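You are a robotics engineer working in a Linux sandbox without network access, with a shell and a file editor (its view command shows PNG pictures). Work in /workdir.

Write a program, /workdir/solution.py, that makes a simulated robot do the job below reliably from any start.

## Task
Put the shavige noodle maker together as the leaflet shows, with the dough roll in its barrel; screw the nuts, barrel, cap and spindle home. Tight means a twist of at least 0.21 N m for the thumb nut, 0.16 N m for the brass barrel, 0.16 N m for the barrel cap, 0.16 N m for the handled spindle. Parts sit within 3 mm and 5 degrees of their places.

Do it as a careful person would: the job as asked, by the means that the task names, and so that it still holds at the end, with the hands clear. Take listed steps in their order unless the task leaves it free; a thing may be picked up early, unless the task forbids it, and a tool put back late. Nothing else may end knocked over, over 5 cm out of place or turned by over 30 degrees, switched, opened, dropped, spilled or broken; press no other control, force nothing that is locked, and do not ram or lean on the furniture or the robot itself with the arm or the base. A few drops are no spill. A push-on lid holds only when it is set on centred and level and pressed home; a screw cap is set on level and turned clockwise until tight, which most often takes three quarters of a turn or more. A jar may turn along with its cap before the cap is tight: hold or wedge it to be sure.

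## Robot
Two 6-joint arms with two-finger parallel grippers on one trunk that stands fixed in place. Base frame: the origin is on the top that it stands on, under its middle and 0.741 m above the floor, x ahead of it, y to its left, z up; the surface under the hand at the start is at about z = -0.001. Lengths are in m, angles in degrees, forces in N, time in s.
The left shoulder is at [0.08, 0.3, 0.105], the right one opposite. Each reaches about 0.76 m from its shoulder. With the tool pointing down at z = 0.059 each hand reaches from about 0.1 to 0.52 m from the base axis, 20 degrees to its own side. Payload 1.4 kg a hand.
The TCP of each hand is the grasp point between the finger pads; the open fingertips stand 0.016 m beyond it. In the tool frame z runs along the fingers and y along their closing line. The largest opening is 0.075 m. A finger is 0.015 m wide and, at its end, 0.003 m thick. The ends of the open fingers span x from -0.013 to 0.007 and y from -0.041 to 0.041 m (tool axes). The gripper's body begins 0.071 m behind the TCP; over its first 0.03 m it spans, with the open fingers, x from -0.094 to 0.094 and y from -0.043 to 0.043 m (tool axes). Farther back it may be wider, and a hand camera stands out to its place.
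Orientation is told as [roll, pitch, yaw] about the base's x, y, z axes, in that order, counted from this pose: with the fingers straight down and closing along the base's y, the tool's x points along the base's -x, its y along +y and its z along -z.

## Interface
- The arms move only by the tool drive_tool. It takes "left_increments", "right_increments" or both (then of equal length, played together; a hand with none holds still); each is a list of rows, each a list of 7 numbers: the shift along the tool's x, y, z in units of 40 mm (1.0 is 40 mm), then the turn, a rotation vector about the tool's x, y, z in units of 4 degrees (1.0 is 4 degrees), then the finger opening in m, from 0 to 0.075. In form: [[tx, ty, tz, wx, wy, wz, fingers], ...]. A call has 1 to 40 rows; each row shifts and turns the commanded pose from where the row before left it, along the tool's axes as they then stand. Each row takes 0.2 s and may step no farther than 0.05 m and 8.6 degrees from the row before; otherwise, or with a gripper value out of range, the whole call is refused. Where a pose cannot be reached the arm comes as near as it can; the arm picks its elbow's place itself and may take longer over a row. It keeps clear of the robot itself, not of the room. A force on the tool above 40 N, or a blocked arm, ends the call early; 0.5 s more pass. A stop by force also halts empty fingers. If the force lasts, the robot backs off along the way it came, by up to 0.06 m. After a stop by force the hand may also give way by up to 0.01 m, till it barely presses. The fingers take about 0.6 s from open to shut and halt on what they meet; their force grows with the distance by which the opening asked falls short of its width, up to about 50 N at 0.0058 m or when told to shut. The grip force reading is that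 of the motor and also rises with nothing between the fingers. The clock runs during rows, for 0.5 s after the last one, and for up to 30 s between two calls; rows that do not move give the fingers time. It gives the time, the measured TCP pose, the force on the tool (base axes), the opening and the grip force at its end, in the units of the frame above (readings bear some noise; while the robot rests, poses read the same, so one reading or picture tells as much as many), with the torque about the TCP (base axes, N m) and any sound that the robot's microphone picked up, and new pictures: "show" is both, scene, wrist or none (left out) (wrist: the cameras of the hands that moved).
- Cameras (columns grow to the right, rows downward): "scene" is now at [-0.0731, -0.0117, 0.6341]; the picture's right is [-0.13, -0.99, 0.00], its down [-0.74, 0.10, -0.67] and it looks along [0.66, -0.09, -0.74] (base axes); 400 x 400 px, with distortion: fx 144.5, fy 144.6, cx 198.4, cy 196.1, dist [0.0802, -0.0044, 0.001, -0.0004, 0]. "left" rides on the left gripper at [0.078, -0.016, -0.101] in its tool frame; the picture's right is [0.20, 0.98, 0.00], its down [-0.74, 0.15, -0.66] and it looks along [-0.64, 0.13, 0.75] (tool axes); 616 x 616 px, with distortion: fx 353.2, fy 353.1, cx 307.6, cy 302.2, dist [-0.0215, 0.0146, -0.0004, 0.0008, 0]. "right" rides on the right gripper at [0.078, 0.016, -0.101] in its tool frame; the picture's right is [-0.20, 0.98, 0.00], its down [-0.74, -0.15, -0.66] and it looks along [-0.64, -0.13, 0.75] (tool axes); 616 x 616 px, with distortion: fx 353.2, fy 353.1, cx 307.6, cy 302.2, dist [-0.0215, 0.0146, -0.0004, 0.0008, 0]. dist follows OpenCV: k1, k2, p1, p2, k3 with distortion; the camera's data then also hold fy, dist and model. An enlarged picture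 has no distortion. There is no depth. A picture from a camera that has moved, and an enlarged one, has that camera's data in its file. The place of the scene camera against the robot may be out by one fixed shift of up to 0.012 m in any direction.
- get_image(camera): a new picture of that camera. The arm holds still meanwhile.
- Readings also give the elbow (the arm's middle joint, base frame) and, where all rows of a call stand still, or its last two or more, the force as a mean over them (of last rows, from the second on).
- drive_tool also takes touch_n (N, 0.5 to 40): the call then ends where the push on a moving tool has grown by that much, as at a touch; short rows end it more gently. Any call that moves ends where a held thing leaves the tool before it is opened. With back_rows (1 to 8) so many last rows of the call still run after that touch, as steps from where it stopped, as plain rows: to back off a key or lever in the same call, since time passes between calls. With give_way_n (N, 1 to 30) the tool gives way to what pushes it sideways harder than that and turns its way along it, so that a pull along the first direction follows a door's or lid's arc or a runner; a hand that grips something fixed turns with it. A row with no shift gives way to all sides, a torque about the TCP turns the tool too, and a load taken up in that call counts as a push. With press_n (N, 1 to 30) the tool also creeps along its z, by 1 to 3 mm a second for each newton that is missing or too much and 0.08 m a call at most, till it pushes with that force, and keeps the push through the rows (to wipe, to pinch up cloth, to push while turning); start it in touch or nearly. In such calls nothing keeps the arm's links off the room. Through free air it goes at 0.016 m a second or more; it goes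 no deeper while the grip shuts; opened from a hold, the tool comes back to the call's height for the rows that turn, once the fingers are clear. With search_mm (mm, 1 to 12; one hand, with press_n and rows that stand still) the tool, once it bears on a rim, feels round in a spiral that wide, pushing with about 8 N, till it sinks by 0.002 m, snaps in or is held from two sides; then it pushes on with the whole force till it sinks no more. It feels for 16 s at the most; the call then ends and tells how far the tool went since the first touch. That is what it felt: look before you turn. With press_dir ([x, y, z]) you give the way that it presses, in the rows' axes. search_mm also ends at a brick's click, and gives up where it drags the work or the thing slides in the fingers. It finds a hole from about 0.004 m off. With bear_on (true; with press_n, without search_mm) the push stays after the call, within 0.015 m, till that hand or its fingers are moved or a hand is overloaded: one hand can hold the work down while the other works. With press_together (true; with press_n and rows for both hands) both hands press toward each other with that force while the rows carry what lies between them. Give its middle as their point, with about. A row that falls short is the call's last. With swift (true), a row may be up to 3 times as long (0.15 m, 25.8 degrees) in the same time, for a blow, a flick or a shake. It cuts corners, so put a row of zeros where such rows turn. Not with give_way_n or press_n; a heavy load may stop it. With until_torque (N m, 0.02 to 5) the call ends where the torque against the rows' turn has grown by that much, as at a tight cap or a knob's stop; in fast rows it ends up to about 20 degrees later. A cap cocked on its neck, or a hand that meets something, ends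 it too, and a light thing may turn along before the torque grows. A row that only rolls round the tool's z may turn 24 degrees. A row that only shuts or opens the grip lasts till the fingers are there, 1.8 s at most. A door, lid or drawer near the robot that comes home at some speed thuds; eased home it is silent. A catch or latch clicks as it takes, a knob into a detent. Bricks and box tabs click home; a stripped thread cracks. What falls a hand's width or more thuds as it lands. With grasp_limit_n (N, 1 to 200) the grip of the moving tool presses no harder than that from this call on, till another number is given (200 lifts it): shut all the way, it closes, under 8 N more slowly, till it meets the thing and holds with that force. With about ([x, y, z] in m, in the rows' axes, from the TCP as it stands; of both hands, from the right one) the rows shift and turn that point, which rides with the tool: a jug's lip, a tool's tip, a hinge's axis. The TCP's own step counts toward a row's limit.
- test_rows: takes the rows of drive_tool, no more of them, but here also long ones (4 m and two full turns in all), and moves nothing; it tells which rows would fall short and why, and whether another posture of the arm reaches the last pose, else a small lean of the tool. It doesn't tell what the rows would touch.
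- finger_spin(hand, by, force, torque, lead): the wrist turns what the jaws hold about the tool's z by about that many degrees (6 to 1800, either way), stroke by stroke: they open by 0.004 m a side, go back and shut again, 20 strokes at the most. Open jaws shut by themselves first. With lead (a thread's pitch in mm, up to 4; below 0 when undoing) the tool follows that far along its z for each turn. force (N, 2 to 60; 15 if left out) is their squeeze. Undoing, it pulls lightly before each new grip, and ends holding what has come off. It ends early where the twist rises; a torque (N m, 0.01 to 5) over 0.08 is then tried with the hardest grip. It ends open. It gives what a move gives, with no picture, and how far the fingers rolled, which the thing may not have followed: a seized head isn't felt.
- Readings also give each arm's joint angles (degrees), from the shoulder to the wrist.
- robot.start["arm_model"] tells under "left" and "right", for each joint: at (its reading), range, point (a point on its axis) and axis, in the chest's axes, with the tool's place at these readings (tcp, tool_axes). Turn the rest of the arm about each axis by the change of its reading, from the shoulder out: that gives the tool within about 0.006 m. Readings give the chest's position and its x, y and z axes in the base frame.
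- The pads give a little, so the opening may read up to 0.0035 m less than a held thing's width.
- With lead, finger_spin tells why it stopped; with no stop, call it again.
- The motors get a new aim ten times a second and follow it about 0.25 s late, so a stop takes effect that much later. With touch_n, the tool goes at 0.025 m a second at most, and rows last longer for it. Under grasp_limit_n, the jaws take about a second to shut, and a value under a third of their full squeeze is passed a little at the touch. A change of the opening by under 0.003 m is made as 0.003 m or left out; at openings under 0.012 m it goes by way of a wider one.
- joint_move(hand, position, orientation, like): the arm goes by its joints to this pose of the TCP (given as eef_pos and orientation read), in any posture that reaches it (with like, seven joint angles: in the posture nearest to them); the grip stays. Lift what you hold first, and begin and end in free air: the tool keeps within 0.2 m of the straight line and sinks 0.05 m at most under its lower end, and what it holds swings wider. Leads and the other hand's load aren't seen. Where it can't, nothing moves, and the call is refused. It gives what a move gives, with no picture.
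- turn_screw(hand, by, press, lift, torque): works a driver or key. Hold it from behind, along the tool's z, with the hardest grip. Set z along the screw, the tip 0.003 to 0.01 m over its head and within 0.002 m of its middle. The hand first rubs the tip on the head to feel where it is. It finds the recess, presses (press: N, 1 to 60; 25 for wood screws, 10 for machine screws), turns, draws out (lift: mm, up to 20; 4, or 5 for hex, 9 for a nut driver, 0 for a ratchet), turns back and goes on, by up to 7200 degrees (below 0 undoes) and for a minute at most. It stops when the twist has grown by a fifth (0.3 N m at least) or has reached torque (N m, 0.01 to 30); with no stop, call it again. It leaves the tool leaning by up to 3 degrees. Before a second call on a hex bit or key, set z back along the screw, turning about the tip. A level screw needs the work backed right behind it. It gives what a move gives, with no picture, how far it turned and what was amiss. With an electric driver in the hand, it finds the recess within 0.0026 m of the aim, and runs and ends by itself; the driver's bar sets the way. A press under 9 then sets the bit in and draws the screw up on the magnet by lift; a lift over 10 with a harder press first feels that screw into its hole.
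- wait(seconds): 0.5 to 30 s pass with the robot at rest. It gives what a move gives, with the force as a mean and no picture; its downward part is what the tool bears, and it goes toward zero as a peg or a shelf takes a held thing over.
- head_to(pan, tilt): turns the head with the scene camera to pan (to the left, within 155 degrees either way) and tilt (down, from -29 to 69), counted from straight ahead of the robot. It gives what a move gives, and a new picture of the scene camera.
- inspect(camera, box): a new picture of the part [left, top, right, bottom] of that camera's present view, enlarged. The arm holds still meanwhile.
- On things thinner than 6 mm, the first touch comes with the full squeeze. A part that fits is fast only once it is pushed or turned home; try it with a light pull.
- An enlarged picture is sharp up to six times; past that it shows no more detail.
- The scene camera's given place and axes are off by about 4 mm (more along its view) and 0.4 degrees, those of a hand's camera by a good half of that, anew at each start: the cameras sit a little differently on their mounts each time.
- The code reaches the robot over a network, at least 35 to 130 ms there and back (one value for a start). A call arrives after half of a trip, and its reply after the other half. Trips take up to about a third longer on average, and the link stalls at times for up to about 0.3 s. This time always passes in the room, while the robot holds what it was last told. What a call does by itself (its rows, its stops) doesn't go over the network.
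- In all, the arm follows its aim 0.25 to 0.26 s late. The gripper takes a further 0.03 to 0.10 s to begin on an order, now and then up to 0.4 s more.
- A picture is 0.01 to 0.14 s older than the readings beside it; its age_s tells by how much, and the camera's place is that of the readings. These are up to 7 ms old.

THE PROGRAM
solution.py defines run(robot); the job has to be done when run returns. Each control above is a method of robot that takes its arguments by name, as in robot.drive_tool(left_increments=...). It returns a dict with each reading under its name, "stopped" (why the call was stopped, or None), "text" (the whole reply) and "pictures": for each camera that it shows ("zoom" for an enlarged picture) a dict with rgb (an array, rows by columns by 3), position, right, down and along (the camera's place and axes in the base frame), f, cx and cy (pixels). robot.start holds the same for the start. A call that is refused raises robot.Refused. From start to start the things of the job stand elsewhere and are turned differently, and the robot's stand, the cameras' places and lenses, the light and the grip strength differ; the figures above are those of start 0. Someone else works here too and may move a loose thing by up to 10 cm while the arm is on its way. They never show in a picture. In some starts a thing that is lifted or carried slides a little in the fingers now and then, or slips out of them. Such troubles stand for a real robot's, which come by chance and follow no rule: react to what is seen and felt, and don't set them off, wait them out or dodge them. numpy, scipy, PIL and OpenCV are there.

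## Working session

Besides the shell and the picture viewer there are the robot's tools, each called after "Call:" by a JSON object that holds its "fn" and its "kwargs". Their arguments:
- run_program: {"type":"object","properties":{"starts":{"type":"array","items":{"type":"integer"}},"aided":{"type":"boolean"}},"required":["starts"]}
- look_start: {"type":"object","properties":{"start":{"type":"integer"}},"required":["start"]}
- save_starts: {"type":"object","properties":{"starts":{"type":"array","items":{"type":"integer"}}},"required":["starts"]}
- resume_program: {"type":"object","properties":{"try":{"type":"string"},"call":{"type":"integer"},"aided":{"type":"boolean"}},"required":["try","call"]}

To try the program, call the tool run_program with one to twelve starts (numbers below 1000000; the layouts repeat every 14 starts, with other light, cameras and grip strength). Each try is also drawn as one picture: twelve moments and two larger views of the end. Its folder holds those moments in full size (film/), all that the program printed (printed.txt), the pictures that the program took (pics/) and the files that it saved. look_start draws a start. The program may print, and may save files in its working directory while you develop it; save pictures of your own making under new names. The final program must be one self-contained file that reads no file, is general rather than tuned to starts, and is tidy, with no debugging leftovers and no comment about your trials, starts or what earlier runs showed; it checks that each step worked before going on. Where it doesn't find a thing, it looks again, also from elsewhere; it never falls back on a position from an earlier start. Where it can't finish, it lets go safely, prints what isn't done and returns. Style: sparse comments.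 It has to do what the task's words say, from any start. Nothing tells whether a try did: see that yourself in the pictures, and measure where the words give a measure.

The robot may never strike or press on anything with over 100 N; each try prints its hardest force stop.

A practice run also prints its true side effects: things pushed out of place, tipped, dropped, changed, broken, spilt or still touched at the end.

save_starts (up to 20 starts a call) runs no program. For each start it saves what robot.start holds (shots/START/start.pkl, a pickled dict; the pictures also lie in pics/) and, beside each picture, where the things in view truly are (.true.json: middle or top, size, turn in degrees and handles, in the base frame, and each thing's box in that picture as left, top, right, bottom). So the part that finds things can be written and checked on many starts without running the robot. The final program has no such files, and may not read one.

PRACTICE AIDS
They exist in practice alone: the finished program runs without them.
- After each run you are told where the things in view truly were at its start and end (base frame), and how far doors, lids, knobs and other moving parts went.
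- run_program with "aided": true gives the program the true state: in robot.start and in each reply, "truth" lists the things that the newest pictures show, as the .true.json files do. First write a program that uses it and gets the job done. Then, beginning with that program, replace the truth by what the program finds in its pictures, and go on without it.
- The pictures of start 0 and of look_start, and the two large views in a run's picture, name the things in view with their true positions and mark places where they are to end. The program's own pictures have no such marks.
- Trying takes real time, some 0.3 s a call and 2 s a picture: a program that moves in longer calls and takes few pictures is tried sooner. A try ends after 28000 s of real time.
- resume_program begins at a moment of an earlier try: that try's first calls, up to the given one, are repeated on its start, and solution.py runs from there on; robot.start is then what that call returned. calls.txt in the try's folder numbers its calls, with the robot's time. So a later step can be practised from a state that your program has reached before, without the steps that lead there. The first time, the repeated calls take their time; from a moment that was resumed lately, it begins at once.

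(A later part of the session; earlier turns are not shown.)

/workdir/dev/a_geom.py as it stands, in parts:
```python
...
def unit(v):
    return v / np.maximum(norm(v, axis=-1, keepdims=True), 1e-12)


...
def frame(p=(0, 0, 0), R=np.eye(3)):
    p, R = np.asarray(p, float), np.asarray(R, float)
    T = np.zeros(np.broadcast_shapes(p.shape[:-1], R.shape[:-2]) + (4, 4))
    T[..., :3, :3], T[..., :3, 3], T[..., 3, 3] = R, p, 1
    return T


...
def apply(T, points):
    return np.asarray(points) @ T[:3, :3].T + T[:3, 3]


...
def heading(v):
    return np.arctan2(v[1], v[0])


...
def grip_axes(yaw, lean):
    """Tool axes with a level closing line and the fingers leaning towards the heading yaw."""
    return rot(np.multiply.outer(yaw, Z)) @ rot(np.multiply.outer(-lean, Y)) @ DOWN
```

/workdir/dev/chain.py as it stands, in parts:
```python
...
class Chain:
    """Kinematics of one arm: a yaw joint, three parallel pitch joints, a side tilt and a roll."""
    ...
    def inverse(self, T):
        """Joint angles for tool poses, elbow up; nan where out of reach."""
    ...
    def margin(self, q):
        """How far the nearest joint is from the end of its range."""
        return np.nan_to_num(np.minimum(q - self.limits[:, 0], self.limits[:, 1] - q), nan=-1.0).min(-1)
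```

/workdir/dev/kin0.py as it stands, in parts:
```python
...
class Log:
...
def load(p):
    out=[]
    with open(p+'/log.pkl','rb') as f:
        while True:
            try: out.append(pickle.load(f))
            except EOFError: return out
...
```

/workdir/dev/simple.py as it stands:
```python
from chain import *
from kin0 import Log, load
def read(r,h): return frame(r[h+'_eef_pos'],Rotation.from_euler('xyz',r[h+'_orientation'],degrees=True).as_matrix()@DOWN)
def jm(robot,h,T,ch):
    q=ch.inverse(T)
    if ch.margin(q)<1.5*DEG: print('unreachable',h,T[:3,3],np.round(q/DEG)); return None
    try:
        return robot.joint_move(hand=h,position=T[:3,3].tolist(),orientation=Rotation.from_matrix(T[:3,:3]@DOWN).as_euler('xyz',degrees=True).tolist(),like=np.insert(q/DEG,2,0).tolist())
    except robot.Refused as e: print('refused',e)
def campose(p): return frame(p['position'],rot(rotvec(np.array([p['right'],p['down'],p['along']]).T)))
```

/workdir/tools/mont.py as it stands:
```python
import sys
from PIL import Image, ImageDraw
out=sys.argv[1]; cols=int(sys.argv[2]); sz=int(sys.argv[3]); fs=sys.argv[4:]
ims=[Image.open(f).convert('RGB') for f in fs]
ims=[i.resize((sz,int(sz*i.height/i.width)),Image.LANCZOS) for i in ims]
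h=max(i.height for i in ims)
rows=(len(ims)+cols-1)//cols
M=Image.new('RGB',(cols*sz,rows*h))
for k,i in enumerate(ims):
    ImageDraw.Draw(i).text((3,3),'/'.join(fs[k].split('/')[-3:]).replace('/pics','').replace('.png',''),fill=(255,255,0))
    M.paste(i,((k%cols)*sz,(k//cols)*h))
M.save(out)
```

Call:
{"fn": "run_program", "kwargs": {"starts": [0,1,2,3,4,5]}}

```text
start 0: the program ran to its end; ended at 27 s after 43 calls; force stops 0; side effects: none; picture: runs/005_start0/film.png
truly, at the start (base frame, m): steel catch cup middle [0.34, -0.192, 0.014], turned 87.0 degrees; teak leg middle [0.177, 0.008, 0.029], turned 170.0 degrees; teak leg middle [0.254, 0.278, 0.029], turned -34.0 degrees; teak leg middle [0.476, 0.079, 0.029], turned -93.0 degrees; three-armed collar middle [0.462, 0.184, 0.009], turned 80.0 degrees; noodle sieve middle [0.323, -0.452, 0.005], turned -163.0 degrees; steamed dough roll middle [0.482, -0.155, 0.019], turned 80.0 degrees; teak piston middle [0.398, -0.321, 0.011], turned 92.0 degrees; thumb nut middle [0.19, 0.081, 0.007], turned 49.0 degrees; thumb nut middle [0.323, 0.135, 0.007], turned 34.0 degrees; thumb nut middle [0.204, -0.104, 0.007], turned -110.0 degrees; brass barrel middle [0.5, -0.427, 0.026], turned -151.0 degrees; barrel cap middle [0.149, -0.191, 0.019], turned -68.0 degrees; handled spindle middle [0.192, -0.314, 0.009], turned -76.0 degrees; masoor dal cup middle [0.345, 0.345, 0.019], turned 87.0 degrees; window cup lid middle [0.425, 0.341, 0.009], turned 87.0 degrees
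truly, at the end (base frame, m): steel catch cup middle [0.34, -0.192, 0.014], turned 87.0 degrees; teak leg middle [0.177, 0.008, 0.029], turned 170.0 degrees; teak leg middle [0.254, 0.278, 0.029], turned -34.0 degrees; teak leg middle [0.476, 0.079, 0.029], turned -93.0 degrees; three-armed collar middle [0.462, 0.184, 0.009], turned 80.0 degrees; noodle sieve middle [0.323, -0.452, 0.005], turned -163.0 degrees; steamed dough roll middle [0.482, -0.155, 0.019], turned 80.0 degrees; teak piston middle [0.398, -0.321, 0.011], turned 92.0 degrees; thumb nut middle [0.19, 0.081, 0.007], turned 49.0 degrees; thumb nut middle [0.323, 0.135, 0.007], turned 34.0 degrees; thumb nut middle [0.204, -0.104, 0.007], turned -110.0 degrees; brass barrel middle [0.5, -0.427, 0.026], turned -151.0 degrees; barrel cap middle [0.149, -0.191, 0.019], turned -68.0 degrees; handled spindle middle [0.192, -0.314, 0.009], turned -76.0 degrees; press base middle [0.329, -0.049, 0.046], turned -93.0 degrees; blue saucer middle [0.452, -0.196, 0.001], turned 90.0 degrees
left [0.35, 0.3, 0.14] 0 10 t 1.1 real 0.6 [-0.1 -2.2 -0.2 -0.5  0.6  0.2] [5.5, -0.8, 2.4] None
left [0.36, 0.3, 0.38] 0 65 t 2.2 real 0.6 [-1.8 -1.6  4.5 -0.3 -1.  -0.3] [-1.5, -0.8, -1.7] None
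0.0751 0.1
0.05 0.1
0.0252 0.1
0.0 38.4
0.0748 0.0
right [0.35, -0.3, 0.14] 0 10 t 12.1 real 0.5 [ 0.9  3.6  0.4  0.5  0.2 -0. ] [4.1, 0.9, 2.4] None
right [0.36, -0.3, 0.38] 0 65 t 13.3 real 0.6 [-0.3  0.1  3.1  0.1 -0.5 -0.2] [-1.2, 1.6, -4.4] None
0.0751 0.1
0.05 0.1
0.0252 0.1
0.0 38.8
0.0751 0.2
unreachable left [0.35 0.14 0.3 ] [ 12.  12.  55.  99.  41. -72.]
right [0.35, -0.12, 0.24] 0 50 t 23.4 real 0.7 [-1.3 -0.5  5.1  0.6 -0.2  0.4] [-0.9, -3.3, -1.2] None
right [0.35, -0.12, 0.24] 90 50 t 25.1 real 0.8 [-1.2 -1.  -0.5 -0.4 -0.5 -0.3] [-4.8, 2.4, -3.9] None
right [0.35, -0.12, 0.24] 50 50 t 26.5 real 0.6 [ 1.  -0.1  1.6 -0.1  0.   0.4] [3.1, -0.6, 3.5] None

start 1: the program ran to its end; ended at 22 s after 34 calls; force stops 0; side effects: none; picture: runs/005_start1/film.png
truly, at the start (base frame, m): steel catch cup middle [0.254, -0.679, 0.009], turned 79.0 degrees; teak leg middle [0.469, 0.001, 0.024], turned 70.0 degrees; teak leg middle [0.101, 0.047, 0.024], turned 174.0 degrees; teak leg middle [0.191, -0.098, 0.024], turned -171.0 degrees; three-armed collar middle [0.391, -0.118, 0.004], turned 96.0 degrees; noodle sieve middle [0.143, -0.377, 0.0], turned 71.0 degrees; steamed dough roll middle [0.462, -0.484, 0.014], turned 149.0 degrees; teak piston middle [0.51, -0.654, 0.007], turned 124.0 degrees; thumb nut middle [0.192, -0.224, 0.002], turned 6.0 degrees; thumb nut middle [0.235, -0.035, 0.002], turned -108.0 degrees; thumb nut middle [0.296, 0.015, 0.002], turned 26.0 degrees; brass barrel middle [0.309, -0.558, 0.021], turned 155.0 degrees; barrel cap middle [0.614, -0.607, 0.015], turned 11.0 degrees; handled spindle middle [0.469, -0.578, 0.004], turned -167.0 degrees; chilli powder cup middle [0.397, 0.255, 0.014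], turned 94.0 degrees; cardamom cup middle [0.317, 0.25, 0.014], turned 94.0 degrees
truly, at the end (base frame, m): steel catch cup middle [0.254, -0.679, 0.009], turned 79.0 degrees; teak leg middle [0.469, 0.001, 0.024], turned 70.0 degrees; teak leg middle [0.101, 0.047, 0.024], turned 174.0 degrees; teak leg middle [0.191, -0.098, 0.024], turned -171.0 degrees; three-armed collar middle [0.391, -0.118, 0.004], turned 96.0 degrees; noodle sieve middle [0.143, -0.377, 0.0], turned 71.0 degrees; steamed dough roll middle [0.462, -0.484, 0.014], turned 149.0 degrees; teak piston middle [0.51, -0.654, 0.007], turned 124.0 degrees; thumb nut middle [0.192, -0.224, 0.002], turned 6.0 degrees; thumb nut middle [0.235, -0.035, 0.002], turned -108.0 degrees; thumb nut middle [0.296, 0.015, 0.002], turned 26.0 degrees; brass barrel middle [0.309, -0.558, 0.021], turned 155.0 degrees; handled spindle middle [0.469, -0.578, 0.004], turned -167.0 degrees; chilli powder cup middle [0.397, 0.255, 0.014], turned 94.0 degrees; cardamom cup middle [0.317, 0.25, 0.014], turned 94.0 degrees; press base middle [0.356, -0.303, 0.042], turned -86.0 degrees
left [0.35, 0.3, 0.14] 0 10 t 1.0 real 0.6 [ 0.3 -2.6  0.3 -0.4  0.4  0.1] [5.3, -0.2, 3.2] None
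left [0.36, 0.3, 0.38] 0 65 t 2.1 real 0.6 [-2.  -1.3  6.3 -0.3 -1.3 -0.1] [-0.4, 0.6, 1.1] None
0.0749 0.1
0.05 0.2
0.0248 0.0
0.0 39.6
0.0749 0.0
right [0.35, -0.3, 0.14] 0 10 t 12.1 real 0.7 [ 1.1  0.6 -2.1  0.4  0.5  0.3] [1.6, -0.5, 0.6] None
right [0.36, -0.3, 0.38] 0 65 t 13.2 real 0.6 [-2.3 -0.8  4.8 -0.2 -1.1 -0.4] [-1.4, 0.7, 1.0] None
0.0749 0.0
0.05 0.0
0.0248 0.1
0.0 39.4
0.0749 0.1

start 2: the program ran to its end; ended at 21 s after 34 calls; force stops 0; side effects: none; picture: runs/005_start2/film.png
truly, at the start (base frame, m): steel catch cup middle [0.297, -0.411, 0.01], turned -12.0 degrees; teak leg middle [0.455, -0.182, 0.025], turned 80.0 degrees; teak leg middle [0.162, -0.125, 0.025], turned 62.0 degrees; teak leg middle [0.224, -0.122, 0.025], turned 27.0 degrees; three-armed collar middle [0.432, -0.017, 0.005], turned 174.0 degrees; noodle sieve middle [0.065, -0.455, 0.001], turned 86.0 degrees; steamed dough roll middle [0.21, -0.551, 0.013], turned -131.0 degrees; teak piston middle [0.205, -0.461, 0.008], turned -39.0 degrees; thumb nut middle [0.223, 0.063, 0.003], turned 135.0 degrees; thumb nut middle [0.178, -0.204, 0.003], turned -64.0 degrees; thumb nut middle [0.116, -0.193, 0.003], turned -155.0 degrees; brass barrel middle [0.329, -0.124, 0.023], turned -176.0 degrees; barrel cap middle [0.343, -0.671, 0.016], turned -145.0 degrees; handled spindle middle [0.505, -0.64, 0.005], turned 174.0 degrees; chilli powder cup middle [0.431, 0.285, 0.015], turned 84.0 degrees; cardamom cup middle [0.351, 0.293, 0.015], turned 84.0 degrees
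truly, at the end (base frame, m): steel catch cup middle [0.297, -0.411, 0.01], turned -12.0 degrees; teak leg middle [0.455, -0.182, 0.025], turned 80.0 degrees; teak leg middle [0.162, -0.125, 0.025], turned 62.0 degrees; teak leg middle [0.224, -0.122, 0.025], turned 27.0 degrees; three-armed collar middle [0.432, -0.017, 0.005], turned 174.0 degrees; steamed dough roll middle [0.21, -0.551, 0.013], turned -131.0 degrees; teak piston middle [0.205, -0.461, 0.008], turned -39.0 degrees; thumb nut middle [0.223, 0.063, 0.003], turned 135.0 degrees; thumb nut middle [0.178, -0.204, 0.003], turned -64.0 degrees; thumb nut middle [0.116, -0.193, 0.003], turned -155.0 degrees; brass barrel middle [0.329, -0.124, 0.023], turned -176.0 degrees; barrel cap middle [0.343, -0.671, 0.016], turned -145.0 degrees; handled spindle middle [0.505, -0.64, 0.005], turned 174.0 degrees; cardamom cup middle [0.351, 0.293, 0.015], turned 84.0 degrees; chilli powder cup middle [0.431, 0.285, 0.015], turned 84.0 degrees; mustard seed cup middle [0.271, 0.301, 0.015], turned 84.0 degrees
left [0.35, 0.3, 0.14] 0 10 t 1.0 real 0.6 [ 0.9 -2.7  0.7 -0.4  0.6  0.2] [3.3, -0.4, 2.0] None
left [0.36, 0.3, 0.38] 0 65 t 2.1 real 0.6 [-2.3  0.1  6.5 -0.1 -1.3  0. ] [-0.4, -1.3, 1.9] None
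0.075 0.0
0.0499 0.1
0.0251 0.0
0.0 43.0
0.075 0.1
right [0.35, -0.3, 0.14] 0 10 t 11.9 real 0.6 [ 1.2  2.1 -0.3  0.3  0.4 -0.1] [5.3, 0.6, 1.9] None
right [0.36, -0.3, 0.38] 0 65 t 13.0 real 0.6 [-1.5  1.2  5.2  0.4 -1.1  0.2] [-1.5, -0.1, -2.8] None
0.075 0.2
0.0499 0.0
0.0251 0.1
0.0 42.9
0.0748 0.0

start 3: the program ran to its end; ended at 22 s after 34 calls; force stops 0; side effects: none; picture: runs/005_start3/film.png
truly, at the start (base frame, m): steel catch cup middle [0.29, -0.289, 0.011], turned 165.0 degrees; teak leg middle [0.344, 0.032, 0.026], turned -99.0 degrees; teak leg middle [0.24, 0.161, 0.026], turned -42.0 degrees; teak leg middle [0.267, 0.085, 0.026], turned 17.0 degrees; three-armed collar middle [0.42, 0.146, 0.006], turned -101.0 degrees; noodle sieve middle [0.299, -0.412, 0.002], turned -77.0 degrees; steamed dough roll middle [0.434, -0.232, 0.016], turned -88.0 degrees; teak piston middle [0.099, -0.093, 0.008], turned -110.0 degrees; thumb nut middle [0.183, 0.11, 0.004], turned 104.0 degrees; thumb nut middle [0.148, -0.032, 0.004], turned 92.0 degrees; thumb nut middle [0.147, 0.195, 0.004], turned -58.0 degrees; brass barrel middle [0.189, -0.291, 0.023], turned 108.0 degrees; barrel cap middle [0.443, -0.486, 0.016], turned -107.0 degrees; handled spindle middle [0.405, -0.346, 0.034], turned 1.0 degrees; window cup lid middle [0.399, 0.293, 0.006], turned 83.0 degrees; masoor dal cup middle [0.32, 0.302, 0.016], turned 83.0 degrees
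truly, at the end (base frame, m): steel catch cup middle [0.29, -0.289, 0.011], turned 165.0 degrees; teak leg middle [0.344, 0.032, 0.026], turned -99.0 degrees; teak leg middle [0.24, 0.161, 0.026], turned -42.0 degrees; teak leg middle [0.267, 0.085, 0.026], turned 17.0 degrees; three-armed collar middle [0.42, 0.146, 0.006], turned -101.0 degrees; noodle sieve middle [0.299, -0.412, 0.002], turned -77.0 degrees; steamed dough roll middle [0.434, -0.232, 0.016], turned -88.0 degrees; teak piston middle [0.099, -0.093, 0.008], turned -110.0 degrees; thumb nut middle [0.183, 0.11, 0.004], turned 104.0 degrees; thumb nut middle [0.148, -0.032, 0.004], turned 92.0 degrees; thumb nut middle [0.147, 0.195, 0.004], turned -58.0 degrees; brass barrel middle [0.189, -0.291, 0.023], turned 108.0 degrees; barrel cap middle [0.443, -0.486, 0.016], turned -107.0 degrees; handled spindle middle [0.405, -0.346, 0.034], turned 1.0 degrees; masoor dal cup middle [0.32, 0.302, 0.016], turned 83.0 degrees; turmeric cup middle [0.329, 0.381, 0.016], turned 83.0 degrees
left [0.35, 0.3, 0.14] 0 10 t 1.0 real 0.6 [-0.3 -2.7  1.4 -0.4  0.5  0. ] [4.3, -0.6, 2.6] None
left [0.36, 0.3, 0.38] 0 65 t 2.2 real 0.6 [-2.4 -2.8  6.3 -0.3 -1.4 -0.6] [-2.2, 0.2, -3.5] None
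0.0749 0.0
0.0499 0.0
0.025 0.0
0.0 45.9
0.0749 0.1
right [0.35, -0.3, 0.14] 0 10 t 11.7 real 0.5 [ 1.1  3.6  0.2  0.4  0.5 -0.1] [7.0, 0.6, 4.5] None
right [0.36, -0.3, 0.38] 0 65 t 12.9 real 0.6 [-1.7  1.4  4.8  0.5 -1.   0.1] [-0.6, 2.0, -4.8] None
0.0749 0.0
0.0499 0.1
0.025 0.0
0.0 46.2
0.0749 0.0

start 4: the program ran to its end; ended at 21 s after 34 calls; force stops 0; side effects: none; picture: runs/005_start4/film.png
truly, at the start (base frame, m): steel catch cup middle [0.164, -0.524, 0.007], turned 132.0 degrees; teak leg middle [0.212, 0.07, 0.022], turned 26.0 degrees; teak leg middle [0.011, -0.119, 0.022], turned 62.0 degrees; teak leg middle [0.124, 0.101, 0.022], turned 124.0 degrees; three-armed collar middle [0.387, -0.009, 0.002], turned -87.0 degrees; noodle sieve middle [0.259, -0.472, -0.002], turned 129.0 degrees; steamed dough roll middle [0.352, -0.438, 0.012], turned 169.0 degrees; teak piston middle [0.635, -0.596, 0.005], turned 162.0 degrees; thumb nut middle [0.096, -0.11, 0.0], turned 52.0 degrees; thumb nut middle [0.146, -0.176, 0.0], turned -76.0 degrees; thumb nut middle [0.162, -0.053, 0.0], turned 166.0 degrees; brass barrel middle [0.157, -0.409, 0.02], turned -58.0 degrees; barrel cap middle [0.435, -0.639, 0.013], turned -131.0 degrees; handled spindle middle [0.618, -0.473, 0.037], turned 64.0 degrees; chilli powder cup middle [0.341, 0.305, 0.012], turned 96.0 degrees; window cup lid middle [0.42, 0.314, 0.002], turned 96.0 degrees
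truly, at the end (base frame, m): steel catch cup middle [0.164, -0.524, 0.007], turned 132.0 degrees; teak leg middle [0.212, 0.07, 0.022], turned 26.0 degrees; teak leg middle [0.011, -0.119, 0.022], turned 62.0 degrees; teak leg middle [0.124, 0.101, 0.022], turned 124.0 degrees; three-armed collar middle [0.387, -0.009, 0.002], turned -87.0 degrees; noodle sieve middle [0.259, -0.472, -0.002], turned 129.0 degrees; steamed dough roll middle [0.352, -0.438, 0.012], turned 169.0 degrees; thumb nut middle [0.096, -0.11, 0.0], turned 52.0 degrees; thumb nut middle [0.146, -0.176, 0.0], turned -76.0 degrees; thumb nut middle [0.162, -0.053, 0.0], turned 166.0 degrees; brass barrel middle [0.157, -0.409, 0.02], turned -58.0 degrees; barrel cap middle [0.435, -0.639, 0.013], turned -131.0 degrees; handled spindle middle [0.618, -0.473, 0.037], turned 64.0 degrees; chilli powder cup middle [0.341, 0.305, 0.012], turned 96.0 degrees; press base middle [0.328, -0.255, 0.04], turned -84.0 degrees; cardamom cup middle [0.261, 0.296, 0.012], turned 96.0 degrees
left [0.35, 0.3, 0.14] 0 10 t 1.0 real 0.6 [ 0.  -2.5 -0.9 -0.5  0.6  0.1] [4.5, -1.2, 1.4] None
left [0.36, 0.3, 0.38] 0 65 t 2.2 real 0.6 [-2.   0.1  5.4 -0.2 -1.1  0.2] [-1.4, -1.3, -3.2] None
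0.0749 0.1
0.0499 0.1
0.025 0.1
0.0 43.2
0.0749 0.1
right [0.35, -0.3, 0.14] 0 10 t 12.0 real 0.9 [ 2.8  0.3 -1.6  0.2  0.4  0.1] [0.0, -0.2, -0.9] None
right [0.36, -0.3, 0.38] 0 65 t 13.1 real 0.7 [-2.  -0.3  4.9 -0.2 -0.9  0. ] [-1.0, 0.6, -2.8] None
0.0749 0.1
0.0499 0.1
0.025 0.1
0.0 43.0
0.0749 0.1

start 5: the program ran to its end; ended at 22 s after 34 calls; force stops 0; side effects: none; picture: runs/005_start5/film.png
truly, at the start (base frame, m): steel catch cup middle [0.25, -0.513, 0.009], turned -161.0 degrees; teak leg middle [0.426, -0.238, 0.024], turned -178.0 degrees; teak leg middle [0.388, -0.007, 0.024], turned -121.0 degrees; teak leg middle [0.101, -0.096, 0.024], turned 180.0 degrees; three-armed collar middle [0.375, -0.142, 0.004], turned 177.0 degrees; noodle sieve middle [0.165, -0.242, 0.0], turned -179.0 degrees; steamed dough roll middle [0.42, -0.699, 0.012], turned -137.0 degrees; teak piston middle [0.144, -0.652, 0.007], turned -137.0 degrees; thumb nut middle [0.514, -0.095, 0.002], turned 51.0 degrees; thumb nut middle [0.207, -0.071, 0.002], turned -141.0 degrees; thumb nut middle [0.173, -0.385, 0.002], turned 74.0 degrees; brass barrel middle [0.331, -0.619, 0.022], turned -23.0 degrees; barrel cap middle [0.066, -0.524, 0.015], turned -158.0 degrees; handled spindle middle [0.554, -0.653, 0.004], turned -67.0 degrees; chilli powder cup middle [0.388, 0.212, 0.014], turned 88.0 degrees; round spice tin middle [0.317, 0.369, 0.027], turned -92.0 degrees
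truly, at the end (base frame, m): steel catch cup middle [0.25, -0.513, 0.009], turned -161.0 degrees; teak leg middle [0.426, -0.238, 0.024], turned -178.0 degrees; teak leg middle [0.388, -0.007, 0.024], turned -121.0 degrees; teak leg middle [0.101, -0.096, 0.024], turned 180.0 degrees; three-armed collar middle [0.375, -0.142, 0.004], turned 177.0 degrees; noodle sieve middle [0.165, -0.242, 0.0], turned -179.0 degrees; steamed dough roll middle [0.42, -0.699, 0.012], turned -137.0 degrees; teak piston middle [0.144, -0.652, 0.007], turned -137.0 degrees; thumb nut middle [0.514, -0.095, 0.002], turned 51.0 degrees; thumb nut middle [0.207, -0.071, 0.002], turned -141.0 degrees; thumb nut middle [0.173, -0.385, 0.002], turned 74.0 degrees; brass barrel middle [0.331, -0.619, 0.022], turned -23.0 degrees; handled spindle middle [0.554, -0.653, 0.004], turned -67.0 degrees; chilli powder cup middle [0.388, 0.212, 0.014], turned 88.0 degrees; round spice tin middle [0.317, 0.369, 0.027], turned -92.0 degrees; cardamom cup middle [0.308, 0.214, 0.014], turned 88.0 degrees
left [0.35, 0.3, 0.14] 0 10 t 1.0 real 0.6 [-0.3 -2.3 -0.9 -0.3  0.7  0. ] [4.9, 0.2, 3.4] None
left [0.36, 0.3, 0.38] 0 65 t 2.2 real 0.6 [-0.6 -2.1  1.4 -0.2 -0.6 -0.2] [-0.9, 1.2, -5.8] None
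0.075 0.0
0.0499 0.1
0.0251 0.1
0.0 41.9
0.0747 0.1
right [0.35, -0.3, 0.14] 0 10 t 12.3 real 0.8 [-4.1 -0.6 -0.9  0.2  0.5  0.5] [-4.5, -0.5, -2.2] None
right [0.36, -0.3, 0.38] 0 65 t 13.4 real 0.6 [ 0.5  1.4 -0.6  0.2 -0.2  0.7] [-1.3, -1.7, -6.8] None
0.075 0.0
0.0499 0.0
0.0251 0.1
0.0 41.5
0.075 0.1
```

```bash
cd /workdir; ls runs/005_start0/pics/*.png | tr '\n' ' ' | sed 's#runs/005_start0/pics/##g'; P=runs/005_start0/pics; python3 tools/mont.py v/a.png 3 616 $P/021_zoom.png $P/027_zoom.png $P/030_zoom.png $P/022_zoom.png $P/028_zoom.png $P/031_zoom.png
```

```text
000_left.png 000_right.png 000_scene.png 004_zoom.png 005_zoom.png 008_zoom.png 009_zoom.png 011_zoom.png 012_zoom.png 014_zoom.png 015_zoom.png 018_zoom.png 019_zoom.png 023_zoom.png 024_zoom.png 027_zoom.png 028_zoom.png 030_zoom.png 031_zoom.png 033_zoom.png 034_zoom.png 037_zoom.png 038_zoom.png 040_zoom.png 041_zoom.png 043_zoom.png 044_zoom.png 046_zoom.png 047_zoom.png Traceback (most recent call last):
  File "/workdir/tools/mont.py", line 4, in <module>
    ims=[Image.open(f).convert('RGB') for f in fs]
         ~~~~~~~~~~^^^
    fp = builtins.open(filename, "rb")
FileNotFoundError: [Errno 2] No such file or directory: 'runs/005_start0/pics/021_zoom.png'
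```

View /workdir/v/a.png

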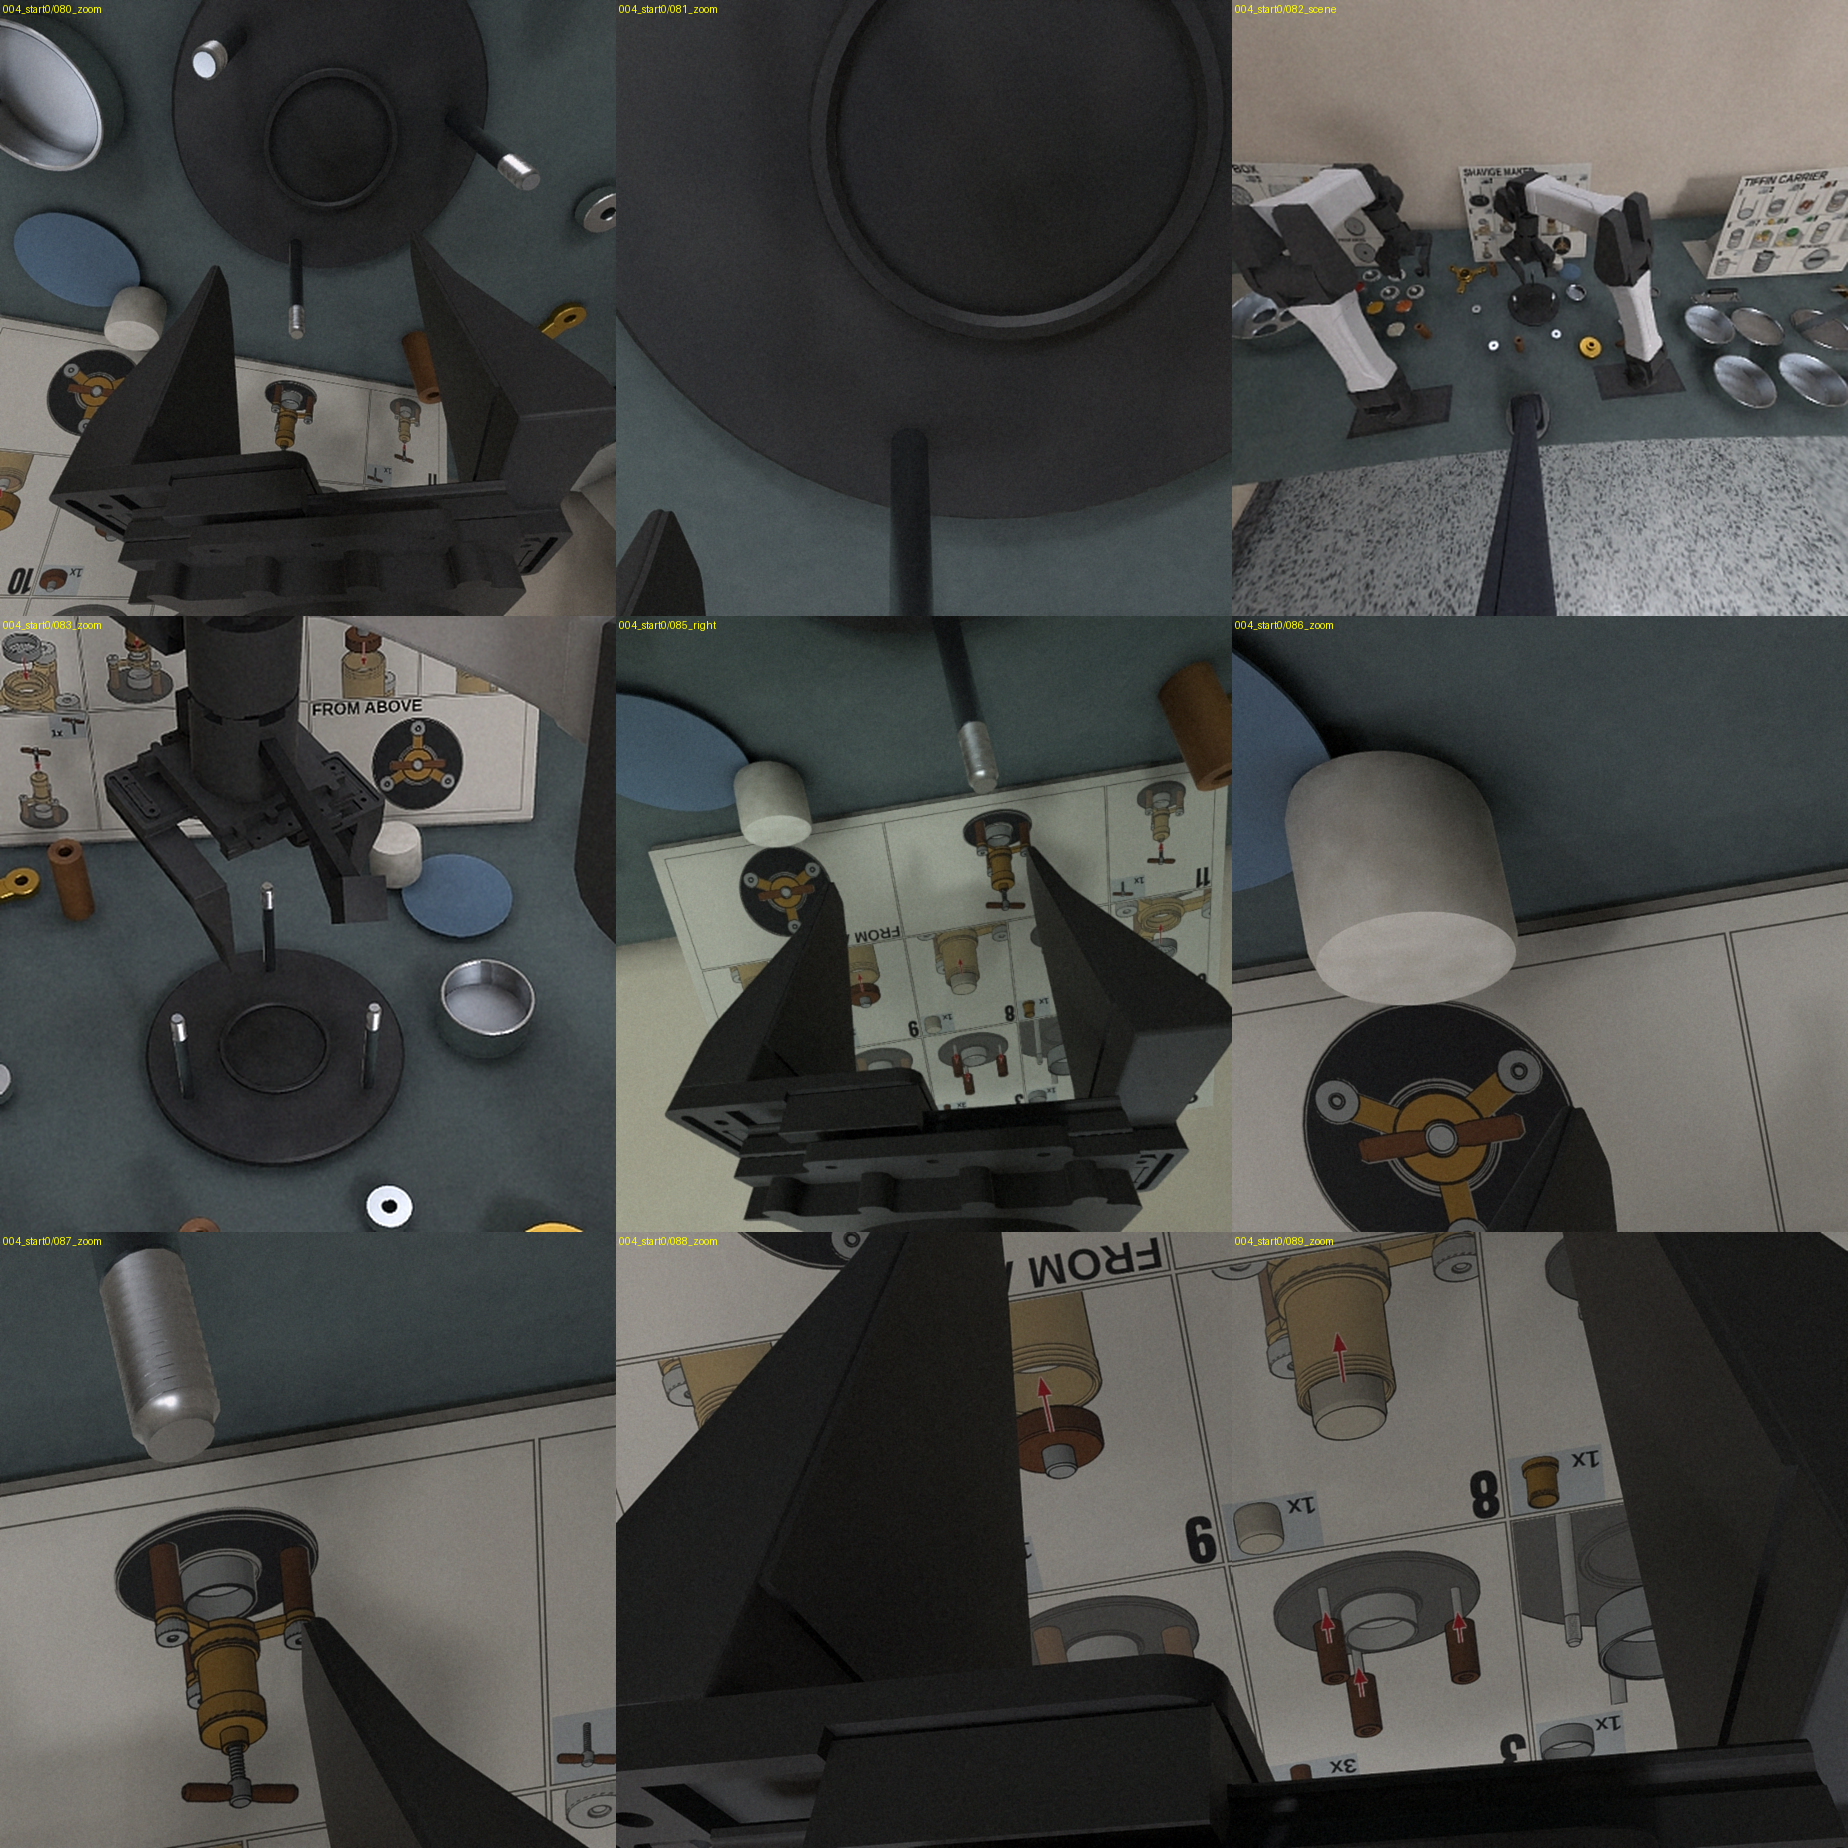

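```bash
cd /workdir; cat >> dev/simple.py <<'E'
def boxfor(lens,C,points,pad=0):
    c=apply(inv(C),points); x=c[:,:2]/c[:,2:]; r2=(x**2).sum(1,keepdims=True); d=lens['dist']
    u=x*(1+d[0]*r2+d[1]*r2**2)*lens['f']+[lens['cx'],lens['cy']]
    n=lens['rgb'].shape[0]
    mid=(u.max(0)+u.min(0))/2; half=min(n/2,max(np.ptp(u,axis=0).max()/2+pad,n/12))
    mid=np.clip(mid,half,n-half)
    return [int(round(v)) for v in np.r_[mid-half,mid+half]]
def ball(p,r): return np.asarray(p)+r*np.vstack([np.eye(3),-np.eye(3)])
E
cat > solution.py <<'E'
import sys; sys.path.insert(0,'/workdir/dev')
from simple import *
def run(robot):
    robot=Log(robot); s=robot.start
    ch={h:Chain(s['arm_model'][h],s['chest position']) for h in ('left','right')}
    mount={h:inv(read(s,h))@campose(s['pictures'][h]) for h in ch}
    def go(h,p,yaw,lean,side=0):
        T=frame(p,grip_axes(yaw*DEG,lean*DEG)@rot(X*side*DEG)); r=jm(robot,h,T,ch[h])
        if r: r=robot.wait(seconds=0.5)
        return r
    def snap(h,r,p,rad):
        robot.inspect(camera=h,box=boxfor(s['pictures'][h],read(r,h)@mount[h],ball(p,rad)))
    go('left',[0.35,0.3,0.15],0,10); go('right',[0.35,-0.3,0.15],0,10)
    rl=go('left',[0.33,0.10,0.22],-75,55)
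    for yaw,lean in ((15,40),(100,45)):
        r=go('right',[0.38,-0.13,0.2],yaw,lean)
        if r: snap('left',rl,apply(read(r,'right'),[0,0,-0.07]),0.13)
    go('left',[0.1,0.6,0.25],80,30); go('right',[0.1,-0.6,0.25],-80,30)
    C=campose(s['pictures']['scene'])
    things=[t for t in s['truth'] if 'cup' not in t['name'] or 'catch' in t['name']]+[dict(name='base',centre=[0.329,-0.049,0.04],size=[.17]*3),dict(name='holder',centre=[0.46,-0.33,0.02],size=[.05]*3)]
    for t in things: robot.inspect(camera='scene',box=boxfor(s['pictures']['scene'],C,ball(t['centre'],0.05)))
    for h,y0 in (('left',.3),('right',-.3)):
        go(h,[0.35,y0,0.2],0,20)
        for t in things:
            p=np.array(t['centre'])
            if (p[1]>0)!=(h=='left') or t['name']=='base': continue
            az=heading(p-[0.06,y0,0])/DEG; rr=norm(p[:2]-[0.06,y0])
            go(h,[p[0],p[1],0.15],az,25 if rr>0.3 else 10)
            for dy,lean,z,back in ((0,12 if rr>0.3 else 0,0.095,0.03),(40,25,0.08,0.06),(-50,25,0.08,0.06)):
                a=(az+dy)*DEG
                r=go(h,[p[0]-back*np.cos(a),p[1]-back*np.sin(a),z],az+dy,lean)
                if r: snap(h,r,p,max(t['size'])*.6+0.012)
            go(h,[p[0],p[1],0.15],az,25 if rr>0.3 else 10)
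        rng=np.random.default_rng(1); n=0
        b=np.array([0.329,-0.049,0.03]); az=heading(b-[0.06,y0,0])/DEG
        go(h,[0.33,y0/2,0.17],az,20)
        while n<24:
            yaw=az+rng.uniform(-100,100); lean=rng.uniform(-25,35); side=rng.uniform(-30,30)
            T=frame((0,0,0),grip_axes(yaw*DEG,lean*DEG)@rot(X*side*DEG))
            d=unit(np.array([rng.uniform(-.2,.2),rng.uniform(-.5,-.3),1]))*rng.uniform(.22,.36)
            T[:3,3]=b-apply(T@mount[h],d)
            if T[2,3]<0.14 or T[0,3]>0.4 or ch[h].margin(ch[h].inverse(T))<3*DEG or (T@mount[h])[2,3]<0.17: continue
            r=go(h,T[:3,3],yaw,lean,side)
            if r: snap(h,r,b,0.1); n+=1
        go(h,[0.3,y0,0.25],0,30); go(h,[0.1,2*y0,0.25],80*np.sign(y0),30)
E
```

```text
(no output)
```

Call:
{"fn": "run_program", "kwargs": {"starts": [0], "aided": true}}

```text
start 0: the program ran to its end; ended at 340 s after 374 calls; force stops 0; side effects: none; picture: runs/006_start0/film.png
truly, at the start (base frame, m): steel catch cup middle [0.34, -0.192, 0.014], turned 87.0 degrees; teak leg middle [0.177, 0.008, 0.029], turned 170.0 degrees; teak leg middle [0.254, 0.278, 0.029], turned -34.0 degrees; teak leg middle [0.476, 0.079, 0.029], turned -93.0 degrees; three-armed collar middle [0.462, 0.184, 0.009], turned 80.0 degrees; noodle sieve middle [0.323, -0.452, 0.005], turned -163.0 degrees; steamed dough roll middle [0.482, -0.155, 0.019], turned 80.0 degrees; teak piston middle [0.398, -0.321, 0.011], turned 92.0 degrees; thumb nut middle [0.19, 0.081, 0.007], turned 49.0 degrees; thumb nut middle [0.323, 0.135, 0.007], turned 34.0 degrees; thumb nut middle [0.204, -0.104, 0.007], turned -110.0 degrees; brass barrel middle [0.5, -0.427, 0.026], turned -151.0 degrees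; barrel cap middle [0.149, -0.191, 0.019], turned -68.0 degrees; handled spindle middle [0.192, -0.314, 0.009], turned -76.0 degrees; masoor dal cup middle [0.345, 0.345, 0.019], turned 87.0 degrees; window cup lid middle [0.425, 0.341, 0.009], turned 87.0 degrees
truly, at the end (base frame, m): steel catch cup middle [0.34, -0.192, 0.014], turned 87.0 degrees; teak leg middle [0.177, 0.008, 0.029], turned 170.0 degrees; teak leg middle [0.254, 0.278, 0.029], turned -34.0 degrees; teak leg middle [0.476, 0.079, 0.029], turned -93.0 degrees; three-armed collar middle [0.462, 0.184, 0.009], turned 80.0 degrees; noodle sieve middle [0.323, -0.452, 0.005], turned -163.0 degrees; steamed dough roll middle [0.482, -0.155, 0.019], turned 80.0 degrees; teak piston middle [0.398, -0.321, 0.011], turned 92.0 degrees; thumb nut middle [0.19, 0.081, 0.007], turned 49.0 degrees; thumb nut middle [0.323, 0.135, 0.007], turned 34.0 degrees; thumb nut middle [0.204, -0.104, 0.007], turned -110.0 degrees; brass barrel middle [0.5, -0.427, 0.026], turned -151.0 degrees; barrel cap middle [0.149, -0.191, 0.019], turned -68.0 degrees; handled spindle middle [0.192, -0.314, 0.009], turned -76.0 degrees; tiffin tin middle [0.015, -0.672, 0.022], turned 87.0 degrees; tiffin tin middle [0.175, -0.53, 0.022], turned 87.0 degrees
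unreachable right [ 0.38 -0.13  0.2 ] [ 14.  17.  72.  87.  45. -84.]
refused it found no way there; nothing moved
refused it found no way there; nothing moved
refused it found no way there; nothing moved
refused it found no way there; nothing moved
refused it found no way there; nothing moved
```

```bash
cd /workdir; cat > tools/lm.py <<'E'
# montage of pictures in a log: lm.py run cols size idx...
import sys; sys.path.insert(0,'/workdir/dev')
from kin0 import load
import numpy as np, cv2
def mont(ims,cols,sz,labels=None,out='/workdir/v/a.png',gamma=1.0):
    rows=(len(ims)+cols-1)//cols; M=np.zeros((rows*sz,cols*sz,3),np.uint8)
    for k,i in enumerate(ims):
        s=sz/max(i.shape[:2]); i=cv2.resize(i,None,fx=s,fy=s,interpolation=cv2.INTER_AREA if s<1 else cv2.INTER_CUBIC)[:sz,:sz]
        i=np.ascontiguousarray((255*(i/255.)**gamma).astype(np.uint8))
        if labels: cv2.putText(i,str(labels[k]),(3,14),0,.45,(255,255,0),1)
        M[k//cols*sz:k//cols*sz+i.shape[0],k%cols*sz:k%cols*sz+i.shape[1]]=i
    cv2.imwrite(out,M[...,::-1])
if __name__=='__main__':
    L=load('/workdir/runs/'+sys.argv[1]); Zs=[r['pictures']['zoom']['rgb'] for n,k,r in L if n=='inspect']
    idx=[]
    for a in sys.argv[4:]:
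        idx+=list(range(int(a.split('-')[0]),int(a.split('-')[-1])+1))
    idx=[i for i in idx if i<len(Zs)]
    mont([Zs[i] for i in idx],int(sys.argv[2]),int(sys.argv[3]),idx,gamma=0.75); print(len(Zs))
E
python3 tools/lm.py 006_start0 12 150 0-120
```

```text
105
```

View /workdir/v/a.png

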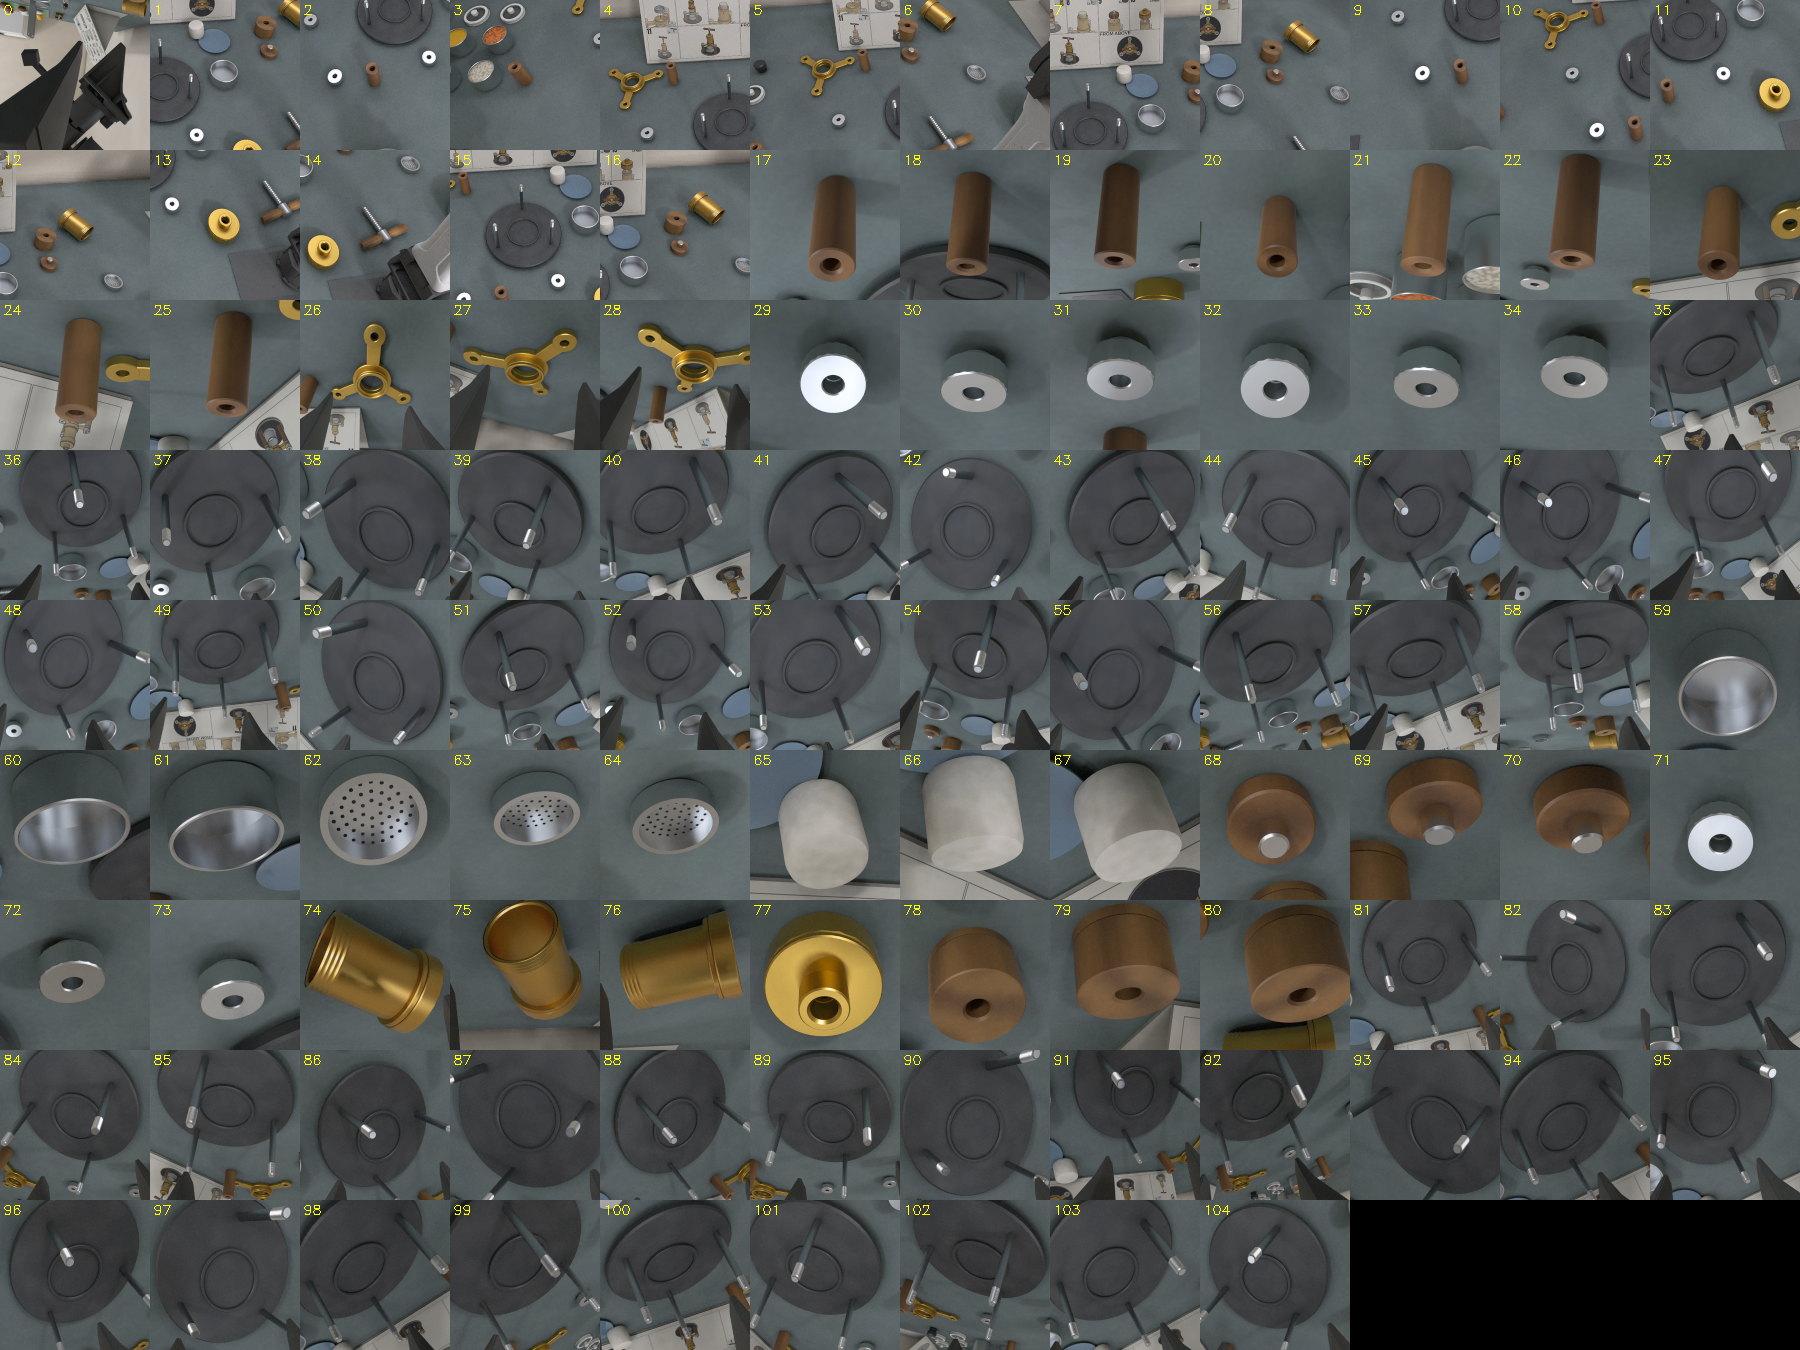

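```bash
cd /workdir; python3 tools/lm.py 006_start0 4 500 0 17 26 28 30 59 62 69 74 76 77 14
```

```text
105
```

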